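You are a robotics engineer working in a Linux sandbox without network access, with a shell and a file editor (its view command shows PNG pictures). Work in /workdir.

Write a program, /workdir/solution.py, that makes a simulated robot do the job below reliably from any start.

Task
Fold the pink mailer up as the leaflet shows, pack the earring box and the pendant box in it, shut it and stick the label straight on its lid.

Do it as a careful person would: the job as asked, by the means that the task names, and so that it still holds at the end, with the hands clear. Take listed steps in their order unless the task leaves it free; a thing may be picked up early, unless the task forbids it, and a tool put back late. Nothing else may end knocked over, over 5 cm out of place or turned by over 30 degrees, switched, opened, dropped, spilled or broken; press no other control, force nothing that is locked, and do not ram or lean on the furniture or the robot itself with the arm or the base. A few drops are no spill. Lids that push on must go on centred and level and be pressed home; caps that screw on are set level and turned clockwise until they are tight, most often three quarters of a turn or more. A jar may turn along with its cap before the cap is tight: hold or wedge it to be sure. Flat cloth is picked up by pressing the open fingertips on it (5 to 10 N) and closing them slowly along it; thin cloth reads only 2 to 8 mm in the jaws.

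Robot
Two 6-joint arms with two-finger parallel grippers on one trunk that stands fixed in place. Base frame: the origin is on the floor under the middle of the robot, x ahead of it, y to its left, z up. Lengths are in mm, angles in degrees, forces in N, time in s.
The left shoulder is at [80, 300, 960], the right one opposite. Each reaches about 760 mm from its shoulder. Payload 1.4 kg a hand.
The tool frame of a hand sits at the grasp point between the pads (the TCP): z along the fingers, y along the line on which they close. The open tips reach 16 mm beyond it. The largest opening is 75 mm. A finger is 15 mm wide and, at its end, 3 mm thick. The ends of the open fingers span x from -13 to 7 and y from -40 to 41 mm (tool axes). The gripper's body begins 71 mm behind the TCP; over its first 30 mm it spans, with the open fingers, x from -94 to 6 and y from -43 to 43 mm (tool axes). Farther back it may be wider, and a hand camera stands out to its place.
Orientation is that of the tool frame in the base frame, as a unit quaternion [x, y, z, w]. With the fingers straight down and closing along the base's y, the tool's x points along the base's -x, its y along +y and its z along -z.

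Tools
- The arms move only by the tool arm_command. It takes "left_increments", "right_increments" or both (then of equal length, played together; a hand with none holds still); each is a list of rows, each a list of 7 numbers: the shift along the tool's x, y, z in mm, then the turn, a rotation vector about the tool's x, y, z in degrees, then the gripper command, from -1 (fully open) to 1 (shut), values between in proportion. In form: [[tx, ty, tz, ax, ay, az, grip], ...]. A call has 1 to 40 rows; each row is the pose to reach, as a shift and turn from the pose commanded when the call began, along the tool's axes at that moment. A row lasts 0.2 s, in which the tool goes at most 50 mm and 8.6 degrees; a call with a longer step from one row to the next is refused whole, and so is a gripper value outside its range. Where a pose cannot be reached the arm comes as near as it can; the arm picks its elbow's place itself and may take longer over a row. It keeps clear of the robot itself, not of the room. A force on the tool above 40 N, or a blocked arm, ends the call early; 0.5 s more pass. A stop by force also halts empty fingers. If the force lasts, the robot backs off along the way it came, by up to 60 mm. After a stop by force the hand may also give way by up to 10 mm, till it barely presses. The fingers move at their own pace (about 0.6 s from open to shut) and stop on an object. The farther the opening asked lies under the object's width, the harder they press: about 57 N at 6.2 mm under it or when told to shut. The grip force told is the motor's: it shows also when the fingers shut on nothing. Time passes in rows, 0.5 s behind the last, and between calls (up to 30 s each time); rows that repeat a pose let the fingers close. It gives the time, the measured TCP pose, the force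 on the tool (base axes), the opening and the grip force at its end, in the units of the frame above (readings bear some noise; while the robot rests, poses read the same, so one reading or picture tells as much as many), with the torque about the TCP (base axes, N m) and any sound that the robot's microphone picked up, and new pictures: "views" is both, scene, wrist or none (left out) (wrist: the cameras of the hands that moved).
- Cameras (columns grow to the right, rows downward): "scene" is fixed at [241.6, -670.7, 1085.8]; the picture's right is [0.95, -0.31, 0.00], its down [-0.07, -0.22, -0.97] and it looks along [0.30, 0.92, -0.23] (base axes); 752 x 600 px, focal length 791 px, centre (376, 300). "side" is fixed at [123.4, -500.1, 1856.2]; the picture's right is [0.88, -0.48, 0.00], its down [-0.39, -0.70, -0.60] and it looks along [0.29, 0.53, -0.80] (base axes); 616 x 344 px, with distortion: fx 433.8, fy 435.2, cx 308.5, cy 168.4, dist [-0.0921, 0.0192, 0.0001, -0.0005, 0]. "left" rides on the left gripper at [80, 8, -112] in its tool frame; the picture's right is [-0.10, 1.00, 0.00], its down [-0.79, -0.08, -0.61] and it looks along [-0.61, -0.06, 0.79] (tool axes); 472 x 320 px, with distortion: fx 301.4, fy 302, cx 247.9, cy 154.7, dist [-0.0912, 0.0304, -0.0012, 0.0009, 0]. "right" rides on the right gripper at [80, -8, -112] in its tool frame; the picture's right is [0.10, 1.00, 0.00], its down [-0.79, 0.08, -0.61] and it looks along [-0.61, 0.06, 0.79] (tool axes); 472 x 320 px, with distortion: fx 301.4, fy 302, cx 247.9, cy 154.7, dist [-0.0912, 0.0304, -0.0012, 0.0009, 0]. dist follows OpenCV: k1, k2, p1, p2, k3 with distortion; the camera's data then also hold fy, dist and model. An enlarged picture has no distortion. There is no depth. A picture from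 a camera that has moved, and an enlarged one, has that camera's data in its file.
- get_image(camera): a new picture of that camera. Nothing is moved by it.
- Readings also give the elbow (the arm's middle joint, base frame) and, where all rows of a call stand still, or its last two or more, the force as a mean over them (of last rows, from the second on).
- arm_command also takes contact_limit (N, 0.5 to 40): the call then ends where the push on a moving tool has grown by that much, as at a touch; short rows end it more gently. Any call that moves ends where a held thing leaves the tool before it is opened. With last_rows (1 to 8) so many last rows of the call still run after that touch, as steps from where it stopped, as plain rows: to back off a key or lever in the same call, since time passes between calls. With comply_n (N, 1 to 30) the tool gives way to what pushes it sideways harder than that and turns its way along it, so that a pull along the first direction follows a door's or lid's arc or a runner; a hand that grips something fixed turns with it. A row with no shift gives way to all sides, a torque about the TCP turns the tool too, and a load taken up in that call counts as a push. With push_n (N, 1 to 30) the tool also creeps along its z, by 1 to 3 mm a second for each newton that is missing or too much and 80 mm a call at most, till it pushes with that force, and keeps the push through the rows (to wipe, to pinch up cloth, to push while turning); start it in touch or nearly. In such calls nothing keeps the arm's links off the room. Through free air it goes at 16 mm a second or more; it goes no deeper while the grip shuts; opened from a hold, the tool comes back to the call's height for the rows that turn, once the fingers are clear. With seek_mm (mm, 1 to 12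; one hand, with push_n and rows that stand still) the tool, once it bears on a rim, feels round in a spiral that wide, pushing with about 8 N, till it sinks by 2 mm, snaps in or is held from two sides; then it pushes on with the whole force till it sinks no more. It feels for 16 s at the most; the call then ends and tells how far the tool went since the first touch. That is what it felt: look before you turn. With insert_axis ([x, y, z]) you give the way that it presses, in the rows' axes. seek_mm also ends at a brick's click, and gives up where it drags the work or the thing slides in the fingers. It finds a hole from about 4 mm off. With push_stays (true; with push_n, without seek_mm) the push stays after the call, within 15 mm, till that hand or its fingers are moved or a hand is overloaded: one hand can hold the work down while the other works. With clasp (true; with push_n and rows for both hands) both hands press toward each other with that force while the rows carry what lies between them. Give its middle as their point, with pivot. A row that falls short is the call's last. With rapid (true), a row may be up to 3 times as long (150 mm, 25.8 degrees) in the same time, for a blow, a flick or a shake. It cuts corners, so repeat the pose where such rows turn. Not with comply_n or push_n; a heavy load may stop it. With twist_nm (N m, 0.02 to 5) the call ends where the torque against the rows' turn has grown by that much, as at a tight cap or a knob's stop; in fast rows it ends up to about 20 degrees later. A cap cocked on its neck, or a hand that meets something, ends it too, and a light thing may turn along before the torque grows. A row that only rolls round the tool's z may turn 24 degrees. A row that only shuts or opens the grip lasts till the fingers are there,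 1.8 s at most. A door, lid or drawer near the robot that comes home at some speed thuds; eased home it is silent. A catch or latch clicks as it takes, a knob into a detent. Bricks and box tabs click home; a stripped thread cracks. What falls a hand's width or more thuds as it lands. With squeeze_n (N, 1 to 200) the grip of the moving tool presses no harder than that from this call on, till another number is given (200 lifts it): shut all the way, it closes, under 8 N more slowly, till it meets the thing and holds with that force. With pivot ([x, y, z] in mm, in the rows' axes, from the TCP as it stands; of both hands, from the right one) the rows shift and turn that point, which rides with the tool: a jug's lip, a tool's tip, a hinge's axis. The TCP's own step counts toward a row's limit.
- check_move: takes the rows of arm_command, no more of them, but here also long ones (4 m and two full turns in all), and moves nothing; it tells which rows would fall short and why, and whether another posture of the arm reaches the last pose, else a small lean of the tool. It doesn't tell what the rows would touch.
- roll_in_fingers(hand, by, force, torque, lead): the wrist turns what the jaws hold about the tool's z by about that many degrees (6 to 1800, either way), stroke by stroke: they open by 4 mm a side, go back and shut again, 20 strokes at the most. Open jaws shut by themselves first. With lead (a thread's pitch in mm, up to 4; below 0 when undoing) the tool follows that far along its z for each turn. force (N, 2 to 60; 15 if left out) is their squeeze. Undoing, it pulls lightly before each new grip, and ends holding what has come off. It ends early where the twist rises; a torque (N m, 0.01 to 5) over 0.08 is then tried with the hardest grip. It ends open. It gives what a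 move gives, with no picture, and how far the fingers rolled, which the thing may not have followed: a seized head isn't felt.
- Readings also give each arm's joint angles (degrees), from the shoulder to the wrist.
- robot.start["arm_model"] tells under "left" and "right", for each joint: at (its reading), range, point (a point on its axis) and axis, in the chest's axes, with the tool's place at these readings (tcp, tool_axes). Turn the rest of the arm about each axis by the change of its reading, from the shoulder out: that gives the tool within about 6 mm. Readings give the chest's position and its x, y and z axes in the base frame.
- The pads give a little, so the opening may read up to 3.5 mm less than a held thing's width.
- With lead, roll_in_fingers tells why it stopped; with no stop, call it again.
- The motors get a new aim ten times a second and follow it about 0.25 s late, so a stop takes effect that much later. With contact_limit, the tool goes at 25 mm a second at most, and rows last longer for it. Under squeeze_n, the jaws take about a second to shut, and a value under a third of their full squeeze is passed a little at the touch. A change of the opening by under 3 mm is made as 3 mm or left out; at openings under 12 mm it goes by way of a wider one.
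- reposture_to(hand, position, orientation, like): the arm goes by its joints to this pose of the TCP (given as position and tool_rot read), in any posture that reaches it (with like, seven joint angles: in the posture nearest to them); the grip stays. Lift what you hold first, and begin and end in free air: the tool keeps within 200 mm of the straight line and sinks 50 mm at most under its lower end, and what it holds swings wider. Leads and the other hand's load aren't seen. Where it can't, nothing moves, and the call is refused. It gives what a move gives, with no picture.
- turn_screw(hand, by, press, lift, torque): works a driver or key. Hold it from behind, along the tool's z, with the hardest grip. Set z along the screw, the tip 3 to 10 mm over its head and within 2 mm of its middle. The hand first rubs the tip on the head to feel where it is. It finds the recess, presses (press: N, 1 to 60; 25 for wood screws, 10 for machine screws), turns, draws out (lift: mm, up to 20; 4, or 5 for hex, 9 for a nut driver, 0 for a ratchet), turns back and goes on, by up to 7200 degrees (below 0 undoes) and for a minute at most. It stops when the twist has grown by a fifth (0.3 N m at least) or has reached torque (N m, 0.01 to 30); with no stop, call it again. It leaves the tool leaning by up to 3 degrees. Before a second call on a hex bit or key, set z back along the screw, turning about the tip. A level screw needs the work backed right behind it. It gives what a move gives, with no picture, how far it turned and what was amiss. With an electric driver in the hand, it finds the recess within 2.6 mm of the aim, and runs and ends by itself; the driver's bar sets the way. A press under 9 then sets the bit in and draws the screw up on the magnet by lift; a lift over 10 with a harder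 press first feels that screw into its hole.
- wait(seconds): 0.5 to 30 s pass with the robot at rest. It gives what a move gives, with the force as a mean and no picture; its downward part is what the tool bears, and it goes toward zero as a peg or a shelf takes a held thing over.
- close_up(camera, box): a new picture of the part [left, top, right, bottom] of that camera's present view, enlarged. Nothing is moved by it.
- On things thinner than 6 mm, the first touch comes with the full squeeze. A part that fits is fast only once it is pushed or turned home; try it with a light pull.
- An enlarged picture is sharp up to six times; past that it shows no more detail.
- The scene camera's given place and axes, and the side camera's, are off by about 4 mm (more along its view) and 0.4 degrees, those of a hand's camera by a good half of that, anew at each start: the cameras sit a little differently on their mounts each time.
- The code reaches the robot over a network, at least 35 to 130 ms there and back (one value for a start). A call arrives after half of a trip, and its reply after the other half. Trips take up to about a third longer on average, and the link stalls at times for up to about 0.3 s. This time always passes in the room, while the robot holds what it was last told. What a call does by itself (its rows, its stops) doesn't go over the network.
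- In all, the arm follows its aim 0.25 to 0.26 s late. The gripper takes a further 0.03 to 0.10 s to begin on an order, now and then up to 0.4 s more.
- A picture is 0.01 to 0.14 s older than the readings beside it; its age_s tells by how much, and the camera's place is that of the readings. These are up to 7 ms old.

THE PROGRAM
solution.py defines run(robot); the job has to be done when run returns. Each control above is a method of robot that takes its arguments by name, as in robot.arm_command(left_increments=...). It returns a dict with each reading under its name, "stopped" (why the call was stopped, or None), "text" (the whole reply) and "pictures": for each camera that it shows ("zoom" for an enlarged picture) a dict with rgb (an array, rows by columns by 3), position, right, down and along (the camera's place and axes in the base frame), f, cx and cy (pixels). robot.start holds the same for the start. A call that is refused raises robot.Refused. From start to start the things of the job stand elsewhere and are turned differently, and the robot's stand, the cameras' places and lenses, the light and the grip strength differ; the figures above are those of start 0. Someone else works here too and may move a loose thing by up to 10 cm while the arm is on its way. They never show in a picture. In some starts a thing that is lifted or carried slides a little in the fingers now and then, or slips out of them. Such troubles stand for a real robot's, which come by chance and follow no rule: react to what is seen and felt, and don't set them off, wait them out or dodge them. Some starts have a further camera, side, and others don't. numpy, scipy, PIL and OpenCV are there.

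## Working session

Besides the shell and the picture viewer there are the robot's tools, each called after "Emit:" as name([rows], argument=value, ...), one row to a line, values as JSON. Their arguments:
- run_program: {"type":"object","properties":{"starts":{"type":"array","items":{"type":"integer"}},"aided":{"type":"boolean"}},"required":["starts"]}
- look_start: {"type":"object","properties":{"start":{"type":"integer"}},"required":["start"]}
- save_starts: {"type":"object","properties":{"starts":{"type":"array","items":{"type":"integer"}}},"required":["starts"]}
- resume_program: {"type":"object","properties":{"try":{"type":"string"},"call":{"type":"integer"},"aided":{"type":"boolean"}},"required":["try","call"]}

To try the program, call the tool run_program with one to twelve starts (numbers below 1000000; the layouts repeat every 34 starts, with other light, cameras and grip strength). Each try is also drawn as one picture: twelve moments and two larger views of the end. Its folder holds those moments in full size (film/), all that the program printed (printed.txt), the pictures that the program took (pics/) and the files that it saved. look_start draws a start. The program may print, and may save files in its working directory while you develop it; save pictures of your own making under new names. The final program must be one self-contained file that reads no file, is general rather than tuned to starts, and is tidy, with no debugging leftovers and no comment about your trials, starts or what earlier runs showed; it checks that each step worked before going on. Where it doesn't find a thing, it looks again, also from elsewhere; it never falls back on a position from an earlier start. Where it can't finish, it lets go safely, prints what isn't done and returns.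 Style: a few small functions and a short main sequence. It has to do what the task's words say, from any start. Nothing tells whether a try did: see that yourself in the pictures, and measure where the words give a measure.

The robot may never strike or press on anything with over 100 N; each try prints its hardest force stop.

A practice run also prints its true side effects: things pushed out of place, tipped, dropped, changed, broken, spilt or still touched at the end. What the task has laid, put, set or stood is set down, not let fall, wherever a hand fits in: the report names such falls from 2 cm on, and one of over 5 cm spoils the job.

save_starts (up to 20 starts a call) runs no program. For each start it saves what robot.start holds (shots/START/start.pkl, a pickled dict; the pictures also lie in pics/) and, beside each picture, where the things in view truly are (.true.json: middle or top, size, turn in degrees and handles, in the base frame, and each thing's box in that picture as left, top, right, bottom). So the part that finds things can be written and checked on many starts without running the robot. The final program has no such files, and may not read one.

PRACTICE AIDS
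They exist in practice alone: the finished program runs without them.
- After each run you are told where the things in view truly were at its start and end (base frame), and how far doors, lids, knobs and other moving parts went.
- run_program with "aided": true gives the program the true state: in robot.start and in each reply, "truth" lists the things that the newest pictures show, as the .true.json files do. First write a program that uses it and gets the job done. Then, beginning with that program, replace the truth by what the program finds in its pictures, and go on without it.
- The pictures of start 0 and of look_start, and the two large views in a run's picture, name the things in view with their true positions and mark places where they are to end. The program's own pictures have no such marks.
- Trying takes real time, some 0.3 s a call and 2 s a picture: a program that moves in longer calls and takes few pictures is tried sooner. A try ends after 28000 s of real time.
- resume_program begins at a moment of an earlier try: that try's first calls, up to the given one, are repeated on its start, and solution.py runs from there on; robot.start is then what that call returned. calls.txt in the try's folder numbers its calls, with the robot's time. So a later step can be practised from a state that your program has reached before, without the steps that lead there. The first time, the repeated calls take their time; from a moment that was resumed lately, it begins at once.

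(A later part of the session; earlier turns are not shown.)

```bash
cd /workdir && ls && wc -l src/*.py && cat build.py && cat src/a_arm.py
```

```text
build.py
cal0.py
cal1.py
cal2.py
col.py
dry.py
dry2.py
e10.py
e11.py
e12.py
e13.py
e14.py
e15.py
e16.py
e17.py
e8.py
e9.py
err.py
g1.py
geo.py
geo0.py
hand.py
last.sh
lay.py
lg.py
mk.sh
mont.py
old
opt1.py
opt2.py
opt3.py
ov.py
pics
rect.py
runs
shape.py
shots
solution.py
src
start0
state.py
summ.py
t1.py
t2.py
t3.py
t4.py
t5.py
tips.py
tucksim.py
v
  291 src/a_arm.py
  334 src/b_see.py
   53 src/base0.py
  263 src/c_fold.py
  149 src/d_plan.py
   36 src/dev0.py
   28 src/dev1.py
   64 src/dev2.py
  233 src/e_job.py
 1451 total
import sys,pickle,glob,zlib,base64
def source(at=None,stop=99,extra=''):
    st='';call=0
    if at:
        d,call=at.split(':');call=int(call);d=glob.glob(f'runs/{d}*')[0] if '_' not in d else 'runs/'+d
        C=pickle.load(open(d+'/check.pkl','rb'));s=C[max(k for k in C if k<=call)];s['arms']=[l for l in pickle.load(open(d+'/log.pkl','rb')) if l['n']==call][0]['state']
        st=base64.b64encode(zlib.compress(pickle.dumps(s))).decode()
    return ''.join(open(f'src/{f}.py').read() for f in('a_arm','b_see','c_fold','d_plan','e_job','dev2'))+f'STATE={st!r};CALL0={call};STOP={stop}\n'+extra
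if __name__=='__main__':
    a=dict(x.split('=',1) for x in sys.argv[1:]);s=source(a.get('at'),int(a.get('stop',99)),a.get('x','')+'\n'+(open(a['f']).read() if 'f' in a else ''));compile(s,'s','exec');open('solution.py','w').write(s)
from copy import copy
from dataclasses import dataclass, field, replace
from functools import cached_property, partial
from itertools import product, takewhile

import cv2
import numpy as np
from scipy import ndimage, sparse
from scipy.optimize import least_squares
from scipy.sparse.csgraph import dijkstra
from scipy.spatial import cKDTree
from scipy.spatial.transform import Rotation

HANDS = ('left', 'right')
TABLE = 740.0
X, Y, Z = np.eye(3)
JOINTS = [0, 1, 3, 4, 5, 6]
STIFFNESS = np.array([80, 80, 80, 10, 10, 10.0])
FRICTION_LAG = np.array([0.25, 1.1, 0.75, 0.9, 0.7, 0.75])
STRAIGHT_ELBOW = 33
WRIST = np.array([-44.05, 0, -166.3])
SHOULDER, UPPER_ARM, FOREARM, WRIST_LINK = 40.9 + 20j, 264, 245 + 60j, 74
SAG = np.array([0, 0.2, 0.25, 0, 0, 0])
BACKLASH = np.array([0.19, 0.04, 0.02, 0.1, 0.1, 0.08])
DROOP = np.array([0, 0.0012, 0.001, 0.0043, 0.006, 0.002])
HAND_MIDDLE = np.array([-30, 0, -90])


class Mishap(Exception):
    """Something did not go as meant."""


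def unit(v):
    v = np.asarray(v, float)
    return v / np.linalg.norm(v, axis=-1, keepdims=True)


def turn(axis, degrees):
    return cv2.Rodrigues(np.asarray(axis, float) * np.radians(degrees))[0]


def turn_of(R):
    return Rotation.from_matrix(R[:3, :3]).as_rotvec(degrees=True)


def pose(position=(0, 0, 0), R=np.eye(3)):
    T = np.eye(4)
    T[:3, :3], T[:3, 3] = R, position
    return T


def lying(x, y, yaw, height=0):
    return pose((x, y, TABLE + height), turn(Z, yaw))


def place_of(frame):
    return np.array([*frame[:2, 3], np.degrees(np.arctan2(frame[1, 0], frame[0, 0]))])


def nudge(change):
    return pose(change[:3], turn(change[3:], 1))


def own(frame, arm):
    """The frame with its first axis toward the arm's own side."""
    return frame @ np.diag([arm.side, 1, 1, 1])


def inverse(T):
    return pose(-T[:3, :3].T @ T[:3, 3], T[:3, :3].T)


def apply(T, points):
    return np.asarray(points, float) @ T[:3, :3].T + T[:3, 3]


def shifted(T, shift):
    return pose(T[:3, 3] + shift, T[:3, :3])


def between(A, B, t):
    return pose(A[:3, 3] * (1 - t) + B[:3, 3] * t, A[:3, :3] @ turn(turn_of(inverse(A) @ B), t))


def apart(A, B):
    return np.linalg.norm(A[:3, 3] - B[:3, 3]), np.linalg.norm(turn_of(inverse(A) @ B))


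def pointing(heading, pitch, roll=0):
    """Tool axes with the fingers raised by pitch from straight down toward heading."""
    return turn(Z, heading) @ turn(Y, -pitch) @ np.diag([-1.0, 1, -1]) @ turn(Z, roll)


@dataclass
class Way:
    """A waypoint: the point tip of the tool lies at point and pushes with push. speed is in mm a row, None for brisk."""
    point: np.ndarray
    R: np.ndarray
    opening: float
    tip: np.ndarray
    push: np.ndarray = field(default_factory=lambda: np.zeros(3))
    speed: float = None

    @property
    def tool(self):
        return pose(self.point - self.R @ self.tip, self.R)

    def backed(self, up, back=0):
        """The waypoint so far above this one and back along the fingers, with no push."""
        return replace(self, point=self.point + up * Z - back * self.R[:, 2], push=np.zeros(3), speed=None)

    def above(self, height):
        return self.backed(max(0, TABLE + height - self.point[2]))

    def carried(self, motion, **changes):
        return replace(self, point=apply(motion, self.point), R=motion[:3, :3] @ self.R, **changes)


def way(frame, point, R, opening=0, finger=0, push=(0, 0, 0), speed=None):
    """A waypoint of a fingertip, given in a frame. In a mirrored frame it is the mirror image."""
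    flip = np.sign(np.linalg.det(frame))
    return Way(apply(frame, point), frame[:3, :3] @ R @ np.diag([1, flip, 1]), opening,
               np.array([6.5, flip * finger * opening / 2, 16]), frame[:3, :3] @ push, speed)


class Arm:
    """One arm's kinematics, with the errors of its joints' zeros (offsets) and of its mounting (base)."""

    def __init__(self, name, start):
        model, chest = start['arm_model'][name], np.array(start['chest position'])
        self.name = name
        self.side = 1 if name == 'right' else -1
        self.zero = np.array(model['at'])[JOINTS]
        self.points = np.array(model['point'])[JOINTS] + chest
        self.axes = unit(np.array(model['axis'])[JOINTS])
        self.low, self.high = np.array(model['range'])[JOINTS].T
        self.low[2] = STRAIGHT_ELBOW
        self.tool = pose(np.array(model['tcp']) + chest, Rotation.from_matrix(np.transpose(model['tool_axes'])).as_matrix())
        self.offsets, self.base = np.zeros(6), np.eye(4)
        self.read(start)
        self.aim, self.trend = self.joints, np.zeros(6)
        self.start_afresh(min(75.0, self.width))

    def read(self, reply):
        self.joints = np.array(reply[self.name + '_joint angles'])[JOINTS]
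        self.width = reply[self.name + '_width']

    def start_afresh(self, opening):
        self.goal = self.links + self.offsets
        self.at = Way(self.pose[:3, 3], self.pose[:3, :3], opening, np.zeros(3))

    def droop(self, joints):
        T, points, axes = self.chain(joints)
        return -DROOP * np.cross(axes, apply(T, HAND_MIDDLE) - points)[:, 2]

    @property
    def links(self):
        """The joint angles as read, with what the gears give."""
        return self.joints + self.droop(self.joints) + BACKLASH * np.tanh(5 * (self.joints - self.aim))

    @property
    def pose(self):
        return self.forward(self.links + self.offsets)

    @property
    def fingertip(self):
        return apply(self.pose, self.at.tip)

    def chain(self, joints):
        R, t, points, axes = self.base[:3, :3], self.base[:3, 3], np.empty((6, 3)), np.empty((6, 3))
        for i, angle in enumerate(joints - self.zero):
            points[i], axes[i] = R @ self.points[i] + t, R @ self.axes[i]
            R = R @ turn(self.axes[i], angle)
            t = points[i] - R @ self.points[i]
        return pose(t, R) @ self.tool, points, axes

    def forward(self, joints):
        return self.chain(joints)[0]

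    def solve(self, tools):
        """The true joint angles for tool poses, and how many degrees they keep from their limits."""
        tools = inverse(self.base) @ tools
        x, y, z = np.moveaxis(tools[..., :3, :] @ (*WRIST, 1) - self.points[0], -1, 0)
        heading = np.arctan2(y, x)
        level = np.moveaxis(tools[..., 0, :3] + 1j * tools[..., 1, :3], -1, 0) * np.exp(-1j * heading)
        pitch = np.arctan2(-level[2].real, -tools[..., 2, 2])
        side, roll = -np.arcsin(level[2].imag), np.arctan2(level[0].imag, level[1].imag)
        span = z + 1j * np.hypot(x, y) - SHOULDER + WRIST_LINK * np.exp(1j * pitch)
        bend = np.arccos(np.clip((abs(span) ** 2 - UPPER_ARM ** 2 - abs(FOREARM) ** 2) / (2 * UPPER_ARM * abs(FOREARM)), -1, 1))
        shoulder = np.angle(span / (UPPER_ARM + abs(FOREARM) * np.exp(1j * bend)))
        elbow = bend + np.angle(FOREARM)
        joints = np.degrees(np.stack([self.side * heading, shoulder, elbow, pitch - shoulder - elbow + np.pi,
                                      self.side * side + np.pi / 2, self.side * roll], -1))
        return joints, np.minimum(joints - self.offsets - self.low, self.high + self.offsets - joints).min(-1)

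    def forearm(self, joints):
        """Points from the elbow to the wrist."""
        heading, shoulder, elbow = np.exp(1j * np.radians(np.moveaxis(joints[..., None, :3] * (self.side, 1, 1), -1, 0)))
        span = SHOULDER + shoulder * (UPPER_ARM + elbow * FOREARM.conjugate() * np.array([0.4, 0.6, 0.8, 1]))
        return apply(self.base, self.points[0] + np.stack([span.imag * heading.real, span.imag * heading.imag, span.real], -1))

    def rows(self, start, end):
        """The rows between two waypoints. The tip goes straight and the hand turns as the joints would."""
        first, last = self.solve(np.array([start.tool, end.tool]))[0]
        size = max(np.linalg.norm(end.point - apply(start.tool, end.tip)), 0.5 * abs(end.opening - start.opening))
        least = max(apart(start.tool, end.tool)[1] / 4.5, abs(last - first).max() / 8, np.linalg.norm(end.push - start.push) / 2.5)
        if end.speed:
            shares = np.linspace(0, 1, int(max(size / end.speed, least)) + 2)
        else:
            shares = 0.5 - 0.5 * np.cos(np.linspace(0, np.pi, int(max(0.9 * np.sqrt(size), size / 23, least)) + 2))
        return [Way(start.point + t * (end.point - start.point), self.forward(first + t * (last - first))[:3, :3],
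                    start.opening + t * (end.opening - start.opening), start.tip + t * (end.tip - start.tip),
                    start.push + t * (end.push - start.push)) for t in shares[1:-1]] + [end]

    def aim_for(self, joints, row):
        """The joint command that takes the soft, sticky arm to the true angles joints with the row's push."""
        self.trend = np.clip(self.trend + (joints - self.goal) / 0.1, -1, 1)
        self.goal, self.at = joints, row
        T, points, axes = self.chain(joints)
        give = np.degrees(np.cross(axes, apply(T, row.tip) - points) @ row.push / 1000 / STIFFNESS)
        give /= max(1, *np.divide(apart(T, self.forward(joints + give)), (70, 13)))
        aim = joints - self.offsets - self.droop(joints) + (FRICTION_LAG + BACKLASH) * self.trend - SAG + give
        return np.r_[np.clip(aim, self.low + 0.5, self.high - 0.5), row.opening]

    def follow(self, ways):
        for end in ways:
            for row in self.rows(self.at, end):
                joints, room = self.solve(row.tool)
                if room < 1:
                    unreachable(self, row, joints, room)
                yield self.aim_for(joints, row)


class Body:
    def __init__(self, robot):
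        self.robot = robot
        self.left, self.right = self.arms = [Arm(hand, robot.start) for hand in HANDS]

    def hear(self, reply):
        for arm in self.arms:
            arm.read(reply)
        self.reply = reply

    def send(self, aims, **options):
        """Plays rows of joint commands and openings, by arm."""
        rows = {arm: [np.r_[arm.aim, aims[arm][0][6]]] for arm in aims}
        for k in range(max(map(len, aims.values()))):
            ends = {arm: (rows[arm][-1], aim[min(k, len(aim) - 1)]) for arm, aim in aims.items()}
            size = max(max(np.divide(apart(arm.forward(a[:6]), arm.forward(b[:6])), (44, 7.6))) for arm, (a, b) in ends.items())
            for arm in aims:
                rows[arm] += list(np.linspace(*ends[arm], int(size) + 2)[1:])
        for first in range(1, max(map(len, rows.values())), 40):
            call = {}
            for arm in aims:
                part, back = rows[arm][first:first + 40], inverse(arm.forward(arm.aim))
                steps = [(back @ arm.forward(row[:6]), np.clip(1 - row[6] / 37.5, -1, 1)) for row in part]
                call[arm.name + '_increments'] = [np.r_[T[:3, 3], turn_of(T), grip].tolist() for T, grip in steps]
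                arm.aim = part[-1][:6]
            self.hear(self.robot.arm_command(**call, **options))
            if self.reply['stopped']:
                for arm in self.arms:
                    arm.aim, arm.trend = arm.joints, np.zeros(6)
                    arm.start_afresh(arm.at.opening)
                raise Mishap(self.reply['stopped'])

    def go(self, arm, *ways, **options):
        self.send({arm: list(arm.follow(ways))}, **options)

    def together(self, frame, point, R):
        """Both arms at once, to mirrored waypoints."""
        self.send({arm: list(arm.follow([way(own(frame, arm), point, R)])) for arm in self.arms})

    def hop(self, arm, end, height=110):
        """Over everything to a waypoint."""
        self.go(arm, replace(arm.at, push=np.zeros(3)), arm.at.above(height), end.above(height), end)

    def park(self, arm, mailer):
        """To the place beside the mailer from where the hand's camera sees all of it."""
        frame = lying(*np.clip(mailer[:2, 3], (390, -90), (500, 110)), -90)
        self.hop(arm, way(own(frame, arm), (240, -80, 150), pointing(122, 38)))

    def wait(self, seconds):
        self.hear(self.robot.wait(seconds=seconds))

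    def feel(self, arm, thinnest, thickest):
        if not thinnest <= arm.width <= thickest:
            raise Mishap(f'the {arm.name} fingers stand {arm.width} mm apart')

    def pair(self, side):
        """The arm of a side and the other one."""
        return self.arms[::-side]
```

```bash
cd /workdir && cat src/b_see.py
```

```text
def mirrored(half):
    return half + [(-u, v) for u, v in reversed(half)]


def cut_blank():
    """The panels by name: the panel each hangs on, the direction and distance of its crease, and its corners when flat."""
    panels = {'floor': (None, Y, 0, mirrored([(80.8, -51), (80.8, 51)])),
              'front': ('floor', -Y, 51, mirrored([(78.4, -108.3), (78.4, -51)])),
              'back': ('floor', Y, 51, mirrored([(78.4, 51), (78.4, 109.4)])),
              'lid': ('back', Y, 109.4, mirrored([(72.5, 109.4), (72.5, 209)])),
              'tuck': ('lid', Y, 209, mirrored([(68.8, 209), (68.8, 246), (62, 258), (50, 263)]))}
    ear = [(78.4, 51), (121, 51), (125.5, 57), (125.5, 92), (100, 107), (78.4, 108)]
    for side in (1, -1):
        for name, parent, corners in (
                ('wall', 'floor', [(80.8, -51.8), (138.8, -51.8), (138.8, 51.8), (80.8, 51.8)]),
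                ('rim', ('wall', side), [(138.8, -49), (143.6, -49), (143.6, 49), (138.8, 49)]),
                ('lining', ('rim', side), [(143.6, -48.8), (200.3, -46), (200.3, 46), (143.6, 48.8)]),
                ('front ear', 'front', [(u, -v) for u, v in ear]),
                ('back ear', 'back', ear),
                ('wing', 'lid', [(72.5, 110), (90, 115.8), (108, 133.3), (122.6, 154.3), (122.6, 187.5), (72.5, 205)])):
            panels[name, side] = parent, side * X, corners[0][0], [(side * u, v) for u, v in corners]
    return panels


PANELS = cut_blank()


def folded(angles):
    """The panels' corners in the mailer's frame, with its creases at these angles."""
    frames, faces = {None: pose(0.75 * Z)}, []
    for name, (parent, out, distance, corners) in PANELS.items():
        frames[name] = frames[parent] @ pose(distance * out, turn(np.cross(out, Z), angles.get(name, 0))) @ pose(-distance * out)
        faces.append(apply(frames[name], np.c_[(corners + corners[-1:] * 4)[:8], np.zeros(8)]))
    return np.array(faces)


def cuboid(width, length, height):
    square = np.array([(1, -1, 0), (1, 1, 0), (-1, 1, 0), (-1, -1, 0)]) * (width / 2, length / 2, 0)
    sides = [[a, b, b + height * Z, a + height * Z] for a, b in zip(square, np.roll(square, 1, 0))]
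    return np.array([square + height * Z] + sides * (height > 0))


def rim_points(faces, count):
    return np.linspace(faces, np.roll(faces, 1, 1), count, endpoint=False).reshape(-1, 3)


def outside(polygons, points):
    """How far points lie outside the nearest of some convex polygons."""
    corners = polygons[..., 0] + 1j * polygons[..., 1]
    edges = np.roll(corners, 1, 1) - corners
    edges *= np.where((corners.conj() * edges).imag.sum(1, keepdims=True) < 0, 1, -1)
    across = (((points[..., 0] + 1j * points[..., 1])[..., None, None] - corners) * edges.conj()).imag
    return np.where(abs(edges) > 1e-6, across / (abs(edges) + 1e-9), -np.inf).max(-1).min(-1)


def signed_distance(mask):
    return np.where(mask, 0.5 - ndimage.distance_transform_edt(mask), ndimage.distance_transform_edt(~mask) - 0.5)


def sample(image, pixels):
    return ndimage.map_coordinates(image, np.moveaxis(pixels, -1, 0)[::-1], order=1, mode='nearest', output=float)


def painted(shape, polygons):
    image = np.zeros(shape, np.uint8)
    for polygon in polygons:
        cv2.fillConvexPoly(image, cv2.convexHull(np.int32(np.clip(polygon, -9000, 9000) * 16)), 1, shift=4)
    return image > 0


BLANK_MAP = ndimage.gaussian_filter(signed_distance(painted((1600, 1600), [2 * f[:, :2] + 800 for f in folded({})])), 1) / 2


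def off_blank(frame, points):
    """How far points lie outside the flat blank."""
    return sample(BLANK_MAP, 2 * apply(inverse(frame), points)[..., :2] + 800)


def grown(mask, pixels):
    return cv2.dilate(np.uint8(mask), cv2.getStructuringElement(cv2.MORPH_ELLIPSE, (2 * pixels + 1,) * 2)) > 0


def border(mask, least):
    """The pixels round the patches of a mask that have at least this area, moved out to its very edge."""
    contours = cv2.findContours(np.uint8(mask), cv2.RETR_EXTERNAL, cv2.CHAIN_APPROX_NONE)[0]
    pixels = np.vstack([np.zeros((0, 2), int)] + [c[:, 0] for c in contours if cv2.contourArea(c) > least])
    pixels = pixels[((pixels > 1) & (pixels < np.subtract(mask.shape[::-1], 2))).all(1)]
    inward = np.stack([cv2.Sobel(np.float32(mask), -1, *axis, ksize=5)[pixels[:, 1], pixels[:, 0]] for axis in ((1, 0), (0, 1))], -1)
    return pixels - 0.15 * unit(inward + 1e-6)


def thinned(points, most):
    return points[::len(points) // most + 1]


@dataclass(eq=False)
class Camera:
    """A camera: the arm that it rides on, how far it is off its given place, how it shows the table and where the gripper."""
    name: str
    arm: Arm = None
    error: np.ndarray = field(default_factory=lambda: np.zeros(6))
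    grey: np.ndarray = None
    gripper: np.ndarray = None


class View:
    """One picture and the geometry of its camera."""

    def __init__(self, camera, picture):
        self.camera = camera
        self.rgb = cv2.GaussianBlur(np.float32(picture['rgb']), (0, 0), 0.8)
        self.shape = self.rgb.shape[:2]
        self.lens = np.array([[picture['f'], 0, picture['cx']], [0, picture.get('fy', picture['f']), picture['cy']], [0, 0, 1]])
        self.distortion = np.array(picture.get('dist', np.zeros(5)), float)
        self.given = pose(picture['position'], Rotation.from_matrix(np.transpose([picture[k] for k in ('right', 'down', 'along')])).as_matrix())
        if arm := camera.arm:
            self.links, self.given = arm.links, inverse(arm.forward(arm.joints)) @ arm.base @ self.given
        self.locate()

    def locate(self):
        self.place = self.given @ nudge(self.camera.error)
        if arm := self.camera.arm:
            self.place = arm.forward(self.links + arm.offsets) @ self.place

    def pixels(self, points):
        x, y, z = np.moveaxis(apply(inverse(self.place), points), -1, 0)
        x, y = x / np.maximum(z, 5), y / np.maximum(z, 5)
        k1, k2, p1, p2, _ = self.distortion
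        r = np.minimum(x * x + y * y, 1.5)
        stretch = 1 + k1 * r + k2 * r * r + 2 * p1 * np.clip(y, -1, 1) + 2 * p2 * np.clip(x, -1, 1)
        return np.stack([x * stretch + p2 * r, y * stretch + p1 * r], -1) * self.lens.diagonal()[:2] + self.lens[:2, 2]

    def rays(self, pixels):
        return np.c_[cv2.undistortPoints(pixels[:, None].astype(float), self.lens, self.distortion)[:, 0], np.ones(len(pixels))]

    def ground(self, rays, height):
        rays = rays @ self.place[:3, :3].T
        return self.place[:3, 3] + rays * ((TABLE + height - self.place[2, 3]) / np.minimum(rays[:, 2:], -0.01))

    def at(self, image, points):
        """What an image of this view holds at a grid of points; 0 outside the picture."""
        return cv2.remap(np.float32(image), np.float32(self.pixels(points)), None, cv2.INTER_LINEAR)

    @cached_property
    def tones(self):
        return np.moveaxis(self.rgb / self.camera.grey, -1, 0)

    @cached_property
    def pink(self):
        r, g, b = self.tones
        return (r - g > 0.05 + 0.1 * g) & (b > 0.88 * g) & (b - g < 0.55 * (r - g))

    @cached_property
    def purple(self):
        r, g, b = self.tones
        return (b - g > 0.05 + 0.2 * g) & (r > g) & (b > r)

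    @cached_property
    def dark(self):
        return (self.tones.max(0) < 0.55) & ~self.pink & ~self.purple

    @cached_property
    def lightness(self):
        """How light each pixel is against its wider surroundings."""
        light = self.rgb.min(-1)
        return light / cv2.medianBlur(np.uint8(np.where(self.dark, np.median(light[~self.dark]), light)), 151).clip(1)

    @cached_property
    def white(self):
        return self.lightness > 1.15

    @cached_property
    def black(self):
        return self.dark & (self.lightness < 0.6) & ~self.camera.gripper

    @cached_property
    def plain(self):
        smooth = cv2.GaussianBlur(np.log(self.rgb + 10), (0, 0), 1)
        return (cv2.morphologyEx(smooth, cv2.MORPH_GRADIENT, np.ones((5, 5))).max(-1) < 0.12) & ~self.dark


CELL = 5
GRID = np.stack(np.meshgrid(np.arange(0, 950, CELL), np.arange(-650, 650, CELL), TABLE, indexing='ij'), -1)[:, :, 0]


def learn_camera(camera, views):
    views = [view for view in views if view.camera is camera]
    colours = np.vstack([view.at(view.rgb, GRID[80:125, 60:210]).reshape(-1, 3) for view in views])
    colours = colours[np.ptp(colours, axis=1) < 0.17 * colours.max(1)]
    camera.grey = np.median(colours[colours[:, 1] > 0.65 * np.percentile(colours[:, 1], 85)], axis=0)
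    camera.gripper = grown(np.mean([view.dark for view in views], axis=0) > 0.75, 5) & bool(camera.arm)


def share(views, colour, height=0):
    """For each cell at this height over the table, the share of the hands' views in which it has a colour."""
    points, views = GRID + height * Z, [view for view in views if view.camera.arm]
    weights = [view.at(~view.camera.gripper, points) * (unit(view.place[:3, 3] - points)[..., 2] - 0.25).clip(0) for view in views]
    return sum(weight * view.at(getattr(view, colour), points) for view, weight in zip(views, weights)) / (sum(weights) + 0.02)


class Sighting:
    """The outline of a thing's colour in one view, within reach of where its faces are thought to be."""

    def __init__(self, view, colour, faces, reach):
        self.view = view
        self.scale = np.linalg.norm(faces[0, 0] - view.place[:3, 3]) / view.lens[0, 0]
        mask = ndimage.binary_fill_holes(getattr(view, colour))
        hidden = view.camera.gripper | (view.purple & ~mask)
        if colour == 'pink':
            hidden |= ndimage.binary_opening(view.dark, iterations=2)
        hidden[[0, -1]] = hidden[:, [0, -1]] = True
        self.distances = signed_distance(mask | grown(hidden, 3)).clip(0)
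        pixels = border(mask, 400 / self.scale ** 2)
        near = outside(view.pixels(faces), pixels) * self.scale < reach
        self.pixels = thinned(pixels[near & (sample(grown(hidden, 5), pixels) == 0)], 200)

    def misses(self, faces):
        return self.scale * np.r_[outside(self.view.pixels(faces), self.pixels), sample(self.distances, self.view.pixels(rim_points(faces, 3)))]


@dataclass(eq=False)
class Thing:
    """A box of a size or, with no size, the mailer with its creases at angles."""
    name: str
    colour: str
    size: tuple = None
    height: float = 0
    frame: np.ndarray = None
    angles: dict = field(default_factory=dict)

    def shape(self, angles=()):
        return cuboid(*self.size) if self.size else folded({**self.angles, **dict(angles)})

    @property
    def faces(self):
        return apply(self.frame, self.shape())

    def spot(self, views):
        """Finds the thing roughly, as a patch of its colour and outline anywhere on the table."""
        shape = self.shape()
        reach = int(abs(shape).max() / CELL) + 10
        points = CELL * (np.indices((2 * reach + 1,) * 2).transpose(1, 2, 0) - reach)
        off = outside(shape[:1] if self.size else shape, points)
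        flower = (np.linalg.norm(points, axis=-1) < 9) & (self.colour == 'black')
        pattern = np.float32((2.0 * (off < 1) - (off < 18) - 4 * flower) / (off < 1).sum())
        evidence, yaws = np.float32(share(views, self.colour, self.height + shape[0, 0, 2])), range(0, 360, 6)
        scores = np.array([cv2.filter2D(evidence, -1, ndimage.rotate(pattern, yaw, reshape=False, order=1)) for yaw in yaws])
        k, i, j = np.unravel_index(scores.argmax(), scores.shape)
        note(f'spot {self.name} {scores.max():.2f}')
        if scores.max() < 0.25:
            raise Mishap(f'the {self.name} is not in sight')
        self.frame = lying(*GRID[i, j, :2], yaws[k], self.height)

    def search(self, views):
        """Finds the thing roughly within a hand's width of where it was."""
        sightings, shape = [Sighting(view, self.colour, self.faces, 130) for view in views], self.shape()
        shifts = range(-110, 111, 20)
        self.frame = min((self.frame @ nudge((x, y, 0, 0, 0, yaw)) for x, y, yaw in product(shifts, shifts, range(-30, 31, 15))),
                         key=lambda frame: sum(abs(s.misses(apply(frame, shape))).clip(0, 30).sum() for s in sightings))

    def fit(self, views, folds=()):
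        """Fits place and creases to the outlines, if it can. The creases in folds may have gone to those angles."""
        folds = dict(folds)
        creases = list({**self.angles, **folds})
        spread = np.array([10, 10, 5] + [25 if crease in folds else 5 for crease in creases])

        def faces(x):
            return apply(lying(*x[:3], self.height), self.shape(zip(creases, x[3:])))

        def misses(x):
            now = faces(x)
            return [sighting.misses(now) for sighting in sightings]

        def refine(guess):
            change = 0.0 * spread
            for scale in (6, 1.5):
                result = least_squares(lambda d: np.r_[softened(np.concatenate(misses(guess + d * spread)), scale), 2 * d],
                                       change, max_nfev=15, ftol=1e-4)
                change = result.x
            return result.cost, list(guess + change * spread)
        guesses = [np.r_[place_of(self.frame), [{**self.angles, **new}.get(crease, 0) for crease in creases]] for new in [folds] + [{}] * bool(folds)]
        sightings = [Sighting(view, self.colour, np.vstack([faces(guess) for guess in guesses]), 10 if self.size else 25) for view in views]
        x = min(map(refine, guesses))[1]
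        found = sum(len(sighting.pixels) for sighting in sightings) > 100 + 3 * np.sum(abs(np.concatenate(misses(x))) > 4.5)
        note(f'fit {self.name[:4]} {sum(len(sighting.pixels) for sighting in sightings)} {np.sum(abs(np.concatenate(misses(x))) > 4.5)}')
        if found:
            self.frame, self.angles = lying(*x[:3], self.height), dict(zip(creases, x[3:]))
        return found

    def follow(self, views, folds=()):
        if self.fit(views, folds):
            return True
        self.search(views)
        return self.fit(views, folds)


def calibrate(views, blank):
    """Fits the joints' offsets, the cameras' errors and the blank's place to the blank's outline in all views.

    Gives that place and the share of the outline that it explains."""
    edges, blank_spot = {}, pose(blank[:3, 3])
    for view in views:
        pixels = border(view.pink, 1500)
        pixels = pixels[sample(grown(~grown(~view.dark & ~view.purple, 2), 7), pixels) == 0]
        if len(pixels) > 50:
            edges[view] = view.rays(thinned(pixels, 150))
    cameras = list(dict.fromkeys(view.camera for view in views))
    arms = [camera.arm for camera in cameras if camera.arm]
    spread = np.array([(0.7, 0.7, 0.7, 4, 2, 4), (14, 7, 4, 0.3, 1, 0)] * len(arms)
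                      + [np.multiply((3, 3, 6, 0.4, 0.4, 0.4), 0.55 if camera.arm else 1) for camera in cameras])

    def misses(x):
        rows = iter(x[3:].reshape(-1, 6) * spread)
        for arm in arms:
            arm.offsets, arm.base = next(rows), blank_spot @ nudge(next(rows)) @ inverse(blank_spot)
        for camera in cameras:
            camera.error = next(rows)
        for view in views:
            view.locate()
        return off_blank(lying(*x[:3]), np.vstack([view.ground(rays, 1.2) for view, rays in edges.items()]))
    x = np.r_[place_of(blank), np.zeros(spread.size)]
    first = abs(misses(x)) < 60
    for scale in (12, 4, 1):
        near = abs(misses(x)) < 4 * scale
        x = least_squares(lambda x: np.r_[softened(misses(x)[near], scale), 2.5 * scale ** 0.5 * x[3:]], x, max_nfev=25, ftol=1e-5).x
    note(f'calibrated {np.mean(abs(misses(x)[first]) < 2.5):.2f}')
    return lying(*x[:3]), np.mean(abs(misses(x)[first]) < 2.5)


def softened(misses, scale):
    """Misses whose squares grow ever more slowly beyond scale."""
    return np.sign(misses) * scale * np.sqrt(np.log1p((misses / scale) ** 2))
```

```bash
cd /workdir && cat src/c_fold.py
```

```text
INNER = 1
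FLIP = np.diag([1, -1, 1, 1])
LABEL_PLACE = pose((25, 8, 57))


def ahead(pitch, lean=0):
    return turn(Y, lean) @ pointing(90, pitch)


def spoke(angle):
    return np.array([np.cos(np.radians(angle)), 0, np.sin(np.radians(angle))])


def press(body, arm, frame, u, v, R, force):
    body.hop(arm, way(frame, (u, v, 12), R))
    body.go(arm, way(frame, (u, v, 1), R, speed=2.5), way(frame, (u, v, 1), R, push=-force * Z, speed=3))


def pinch(body, arm, grip, up=45, back=25):
    """Takes a standing wall between the fingers and shuts them on it."""
    body.hop(arm, grip.backed(up, back))
    body.go(arm, grip, *[replace(grip, opening=0, speed=4)] * 4)
    body.feel(arm, 0.5, 9)


def let_go(body, arm, up=55, back=25, opening=32):
    body.go(arm, arm.at.backed(0), *[replace(arm.at.backed(0), opening=opening, speed=4)] * 2)
    body.go(arm, arm.at.backed(up, back))


def pry(body, arm, hinge, radius, pitch):
    """Lifts a flat flap by the friction of a fingertip on its edge. The flap lies along the first axis of hinge."""
    R = ahead(pitch, -12)
    body.hop(arm, way(hinge, (radius + 11, 0, 10), R))
    body.go(arm, way(hinge, (radius + 10, 0, 2), R, speed=3), way(hinge, (radius + 8, 0, -1), R, push=-3 * Z, speed=2.5),
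            *[way(hinge, (radius - 2, 0, -1), R, push=(-5.5, 0, -3), speed=2)] * 2)
    body.note('edge', hinge, arm)
    body.go(arm, way(hinge, (radius - 2, 0, -1), R, push=(-3.5, 0, -3), speed=2),
            *(way(hinge, radius * spoke(a), ahead(pitch, min(-12, -4 - 0.65 * a)), push=-3.5 * spoke(a) + (a > 3) * spoke(a + 90), speed=3)
              for a in range(3, 40, 9)))
    body.go(arm, way(hinge, (radius + 18) * spoke(33), R, speed=6))
    body.note('pried')


def crease(body, arm, hinge, radius, pitch, seconds, effort):
    """Lifts a flat flap, turns it right over and presses it flat, so that it springs back to upright."""
    pry(body, arm, hinge, radius, pitch)
    pitch = max(pitch, 30)
    R = ahead(pitch, 2)
    body.go(arm, way(hinge, (radius + 22) * spoke(25), R), way(hinge, (radius + 14, 0, 8), R),
            way(hinge, (radius + 11, 0, 2), R, speed=2.5), way(hinge, (radius - 2, 0, 2), R, push=-2.5 * X, speed=3))
    body.go(arm, *(way(hinge, radius * spoke(a) - 10 * spoke(max(a, 90)), ahead(pitch, a / 8), speed=4 + a / 40,
                       push=-np.clip(5 - a / 15, 0, 2.5) * spoke(a) + (0.5 + effort * a / 160) * spoke(a + 90)) for a in range(16, 161, 12)))
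    R = ahead(pitch, 20)
    body.go(arm, way(hinge, (14 - radius, 0, 4), R, push=-6 * Z, speed=3))
    body.wait(seconds)
    body.go(arm, *(way(hinge, (radius - 8) * spoke(a), R, speed=8) for a in (150, 120, 90)), way(hinge, (radius + 10) * spoke(65), R, speed=8))


def pinch_fold(body, arm, hinge, start, pitch):
    """Leads a flap round its upright hinge with one finger and pinches it flat. It turns from the first axis to the second."""
    def at(x, y, opening, speed=8):
        return way(hinge, (x, y, 0), pointing(180, pitch), opening, finger=-1, speed=speed)
    body.hop(arm, at(*start, 0, None))
    body.go(arm, at(32, -21, 0), at(35, 6, 20), at(22, 26, 40), at(2, 33, 46), at(-16, 29, 40))
    body.go(arm, at(-24, 15, 22), *[at(-26, 0, 0)] * 3)
    body.note('flat %.1f' % arm.width)
    body.go(arm, at(-22, 21, 26), at(-3, 31, 42), at(22, 26, 50))
    body.go(arm, arm.at.above(110))


def on_back_ear(frame, angle, point, R, opening, **more):
    """A grip on a back ear, with the back wall at an angle."""
    return way(frame, np.array([77.5, 51, 1]) + turn(X, angle) @ (0, *point), R, opening, **more)


def on_side_wall(frame, pitch=45):
    return way(frame, (78.4, -22, 28), ahead(pitch), 36)


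def crease_back_ear(body, mailer, side, across=1, facing=1, pitch=22, heading=25):
    arm, helper = body.pair(side)
    frame = own(mailer, arm) @ np.diag([across, 1, 1, 1])
    press(body, helper, frame, -50, 36, pointing(heading, 42), 15)
    crease(body, arm, frame @ pose((78.4, 70, 0)) @ np.diag([1, facing, 1, 1]), 47.1, pitch, 0.5, 0.7)
    body.park(arm, mailer)
    return {('back ear', side * across): 90}


def crease_front_wall(body, mailer, side):
    arm, helper = body.pair(side)
    press(body, helper, own(mailer, helper), -5, 27, turn(X, -30) @ pointing(160, 38), 15)
    crease(body, arm, own(mailer, arm) @ pose((52, -51, 0), turn(Z, -90)) @ FLIP, 57.3, 22, 4, 2)
    body.park(arm, mailer)
    return {'front': 92}


def fold_front_ear(body, mailer, side):
    arm, helper = body.pair(side)
    pinch(body, helper, way(own(mailer, helper), (50, -50, 40), pointing(180, 45), 34))
    pinch_fold(body, arm, own(mailer, arm) @ pose((78.4, -51, 25)), (14, -44), 45)
    let_go(body, helper)
    return {('front ear', side): 90}


def raise_back_wall(body, mailer, side):
    """Turns the back wall up by one ear and then the other, and locks it with a side wall."""
    first, second = body.pair(side)
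    for arm, point, angles, pitch in ((first, (25, 14), (0, 48), 8), (second, (16, 24), (48, 92), -42)):
        frame = own(mailer, arm)
        pinch(body, arm, on_back_ear(frame, angles[0], point, ahead(pitch + angles[0]), 34))
        if arm is second:
            let_go(body, first)
            body.park(first, mailer)
        body.go(arm, *(on_back_ear(frame, a, point, ahead(pitch + a), 0, speed=5) for a in np.linspace(*angles, 5)[1:]))
        body.note('back up')
    return {'back': 84, **roll_side_wall(body, mailer, side)}


def roll_other_wall(body, mailer, side):
    helper = body.pair(side)[1]
    pinch(body, helper, on_side_wall(own(mailer, helper), 40))
    return roll_side_wall(body, mailer, side)


def tilt(body, arm, mailer, angle, force):
    """Rocks the pinched mailer about its bottom edge on the arm's side."""
    edge = pose(apply(own(mailer, arm), (81, 0, 0)))
    body.go(arm, arm.at.carried(edge @ pose(R=turn(mailer[:3, 1], angle * arm.side)) @ inverse(edge), push=-force * Z, speed=3))


def roll_side_wall(body, mailer, side):
    """With the mailer in the other hand, lifts a side wall, rolls it over the ears and seats its tab."""
    arm, helper = body.pair(side)

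    def at(u, z, lean, opening, speed=6, **more):
        return way(own(mailer, arm), (80.8 + u, 0, z), ahead(40, lean), opening, INNER, speed=speed, **more)
    body.hop(arm, at(138, 8, 22, 0, None))
    tilt(body, helper, mailer, 8, 3)
    body.go(arm, at(108, 8, 22, 0))
    tilt(body, helper, mailer, -8, 9)
    body.go(arm, at(104, 14, 22, 0), at(90, 43, 22, 0), at(56, 77, 22, 0), at(13, 92, 22, 25), at(-30, 85, 22, 50),
            at(-45, 62, 20, 52), at(-39, 38, 15, 46))
    body.note('roll')
    let_go(body, helper)
    body.park(helper, mailer)
    body.go(arm, at(-33, 22, 5, 40), at(-24, 12, 0, 30, 4), at(-24, 12, 0, 30), at(-3, 14, 0, 7, 3), *[at(-2.4, 14, 0, 0)] * 4)
    body.note('pinched %.1f' % arm.width)
    body.go(arm, *[at(-2.4, 14, 0, 0)] * 3, at(-2.4, 8, 0, 0, 1, push=-6 * Z), squeeze_n=2)
    body.go(arm, *[at(-2.4, 8, 0, 0)] * 3, squeeze_n=200)
    body.feel(arm, 3, 9)
    let_go(body, arm)
    return {('wall', side): 90, ('rim', side): 83, ('lining', side): 97}


def lid_frame(mailer, angle):
    """The lid's hinge, with the third axis along the lid and the second out of its outer face."""
    return mailer @ pose((0, 51, 0.75), turn(X, -8)) @ pose((0, 0, 58.4), turn(X, angle))


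def fold_wing(body, mailer, side):
    arm, helper = body.pair(side)
    hinge = lid_frame(own(mailer, arm), 8) @ pose((72.5, 0, 62)) @ FLIP
    body.hop(arm, way(hinge, (90, -25, 0), pointing(180, 55)))
    pinch(body, helper, way(lid_frame(own(mailer, helper), 8), (42, 0, 83), pointing(180, 53), 60), 5, 95)
    pinch_fold(body, arm, hinge, (70, -25), 55)
    let_go(body, helper, 5, 95)
    return {('wing', side): 90, 'lid': 0}


def bend_tuck(body, mailer, side):
    """Creases the tuck flap and the lid only so far that both keep their spring."""
    arm, helper = body.pair(side)

    def at(lid, angle, back=0, down=0, opening=0):
        tuck = lid_frame(own(mailer, arm), lid) @ pose((0, 0, 99.6), turn(X, angle))
        return replace(way(tuck, (48, 0, 30), pointing(180, 50), opening, speed=5), push=mailer[:3, :3] @ (0, back, -down))
    body.hop(arm, at(0, 0, opening=60).backed(5, 60))
    pinch(body, helper, way(own(mailer, helper), (45, -51, 40), pointing(180, 45), 30))
    body.go(helper, replace(helper.at, push=-7 * Z))
    pinch(body, arm, at(0, 0, opening=60), 5, 60)
    body.go(arm, at(-12, 20, 3.4, 1), at(-24, 55, 3.4, 2), at(-34, 102, 3.3, 3))
    body.note('tuck bent')
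    body.go(arm, at(-12, 70, 0.5, 0.5), at(5, 62, -1), at(22, 54, -1.2), at(3, 58))
    let_go(body, arm, 0, 50, 24)
    body.park(arm, mailer)
    let_go(body, helper, 30, 50)
    return {'tuck': 50, 'lid': 0}


def shut_lid(body, mailer, side):
    """Shuts the lid with the fingers astride its front crease: one bends the tuck flap, the other leads the lid."""
    arm = body.pair(side)[0]

    def astride(front, rear, force, speed=4):
        lean = np.degrees(np.arctan2(*np.subtract(rear, front)[:0:-1]))
        return way(own(mailer, arm), front, turn(X, lean) @ pointing(180, 54), np.linalg.norm(np.subtract(rear, front)), 1, -force * Z, speed)

    def at(hinge, lid, angle, on_tuck, on_lid, clear=0, force=3.3, speed=4):
        top = pose((0, hinge, 59), turn(X, lid))
        return astride(apply(top @ pose((0, 0, 99.6), turn(X, angle)), (0, 1, on_tuck)), apply(top, (0, 1 + clear, on_lid)), force, speed)
    body.hop(arm, at(59, -6, 54, 42, 116, 19, 0, None), 205)
    for stage in ((58, 6, 64, 41, 92, 11, 0.8), (54, 16, 78, 38, 79, 0, 1.2), (51, 26, 96, 36, 66, 0, 2.3), (52, 40, 108, 34, 60, 0, 2.8),
                  (52, 55, 112, 31, 56), (52, 70, 112, 28, 54), (52, 80, 108, 18, 52)):
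        body.go(arm, at(*stage))
        body.note(stage[1:3])
    body.go(arm, astride((0, -52, 76), (0, -5, 67), 3.3))
    body.go(arm, astride((0, -55, 66), (0, -12, 59), 4), astride((0, -45, 62), (0, -30, 59), 5))
    body.go(arm, arm.at.backed(0), replace(arm.at.backed(70), speed=4))
    return {'lid': 97, 'tuck': 82}


def on_box(frame, height, R, opening, **more):
    return way(frame, (0, 2, height + abs(R[2, 1]) * max(opening, 48) / 2), R, opening, **more)


def pick_box(body, frame, R):
    body.hop(body.left, on_box(frame, 35, R, 75), 80)
    body.go(body.left, on_box(frame, 8, R, 75, speed=5), on_box(frame, 3, R, 75, speed=2.5), *[on_box(frame, 3, R, 0, speed=8)] * 3, squeeze_n=25)
    body.go(body.left, on_box(frame, 28, R, 0, speed=8))
    body.feel(body.left, 43, 53)


def set_box_down(body, frame, R):
    body.go(body.left, on_box(frame, 28, R, 0, speed=8))
    body.feel(body.left, 43, 53)
    body.go(body.left, on_box(frame, 4, R, 0, speed=2.5, push=-2 * Z), *[on_box(frame, 4, R, 58, speed=20)] * 4)
    body.go(body.left, body.left.at.above(80), squeeze_n=200)


def put_box_in(body, mailer, place, R):
    body.hop(body.left, on_box(mailer @ pose((-170, -15, 0)) @ place, 85, R, 0), 85)
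    body.go(body.left, on_box(mailer @ pose((0, -12, 0)) @ place, 85, R, 0), on_box(mailer @ place, 70, R, 0))
    set_box_down(body, mailer @ place, R)


def on_label(frame, grip, v, z, pitch, opening, **more):
    """The fingers lie in the label's plane with the axes grip, and are then tipped down to a pitch."""
    return way(frame, (9.5 * grip[0, 0], v, z), turn(X, pitch - 90) @ grip, opening, **more)


def peel_label(body, label, grip, pitch):
    arm = body.right
    body.hop(arm, on_label(label, grip, -56, 4, pitch, 28), 100)
    body.go(arm, on_label(label, grip, -25, 1, pitch, 28, speed=5))
    body.go(arm, *[on_label(label, grip, -25, 1, pitch, 0, speed=4)] * 4)
    body.go(arm, on_label(label, grip, -22, 20, pitch, 0, speed=3), on_label(label, grip, -12, 70, pitch, 0, speed=5))


def stick_label(body, mailer, grip):
    """Lays the label on the lid from its far end, and holds it there with the other hand while the fingers draw out."""
    arm, helper, place = body.right, body.left, mailer @ LABEL_PLACE
    body.hop(arm, on_label(place, grip, -10, 80, 50, 0), 137)
    body.go(arm, on_label(place, grip, -5, 52, 50, 0), on_label(place, grip, -5, 45, 50, 0, speed=2))
    body.go(arm, *(on_label(place, grip, 40 - 63 * spoke(a)[0], 63 * spoke(a)[2], 50 + (45 - a) / 8, 0, speed=3) for a in (35, 25, 15, 5)))
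    for v in (30, 12):
        press(body, helper, place, 0, v, pointing(-30, 60), 10)
    body.go(arm, *[on_label(place, grip, -20, 9, 50, 12, speed=4)] * 3)
    body.go(arm, *(on_label(place, grip, v, z, 35, 12, speed=2) for v, z in ((-30, 10), (-62, 10), (-66, 30))))
    body.park(helper, mailer)
    press(body, arm, place, 0, -32, pointing(110, 25), 6)
```

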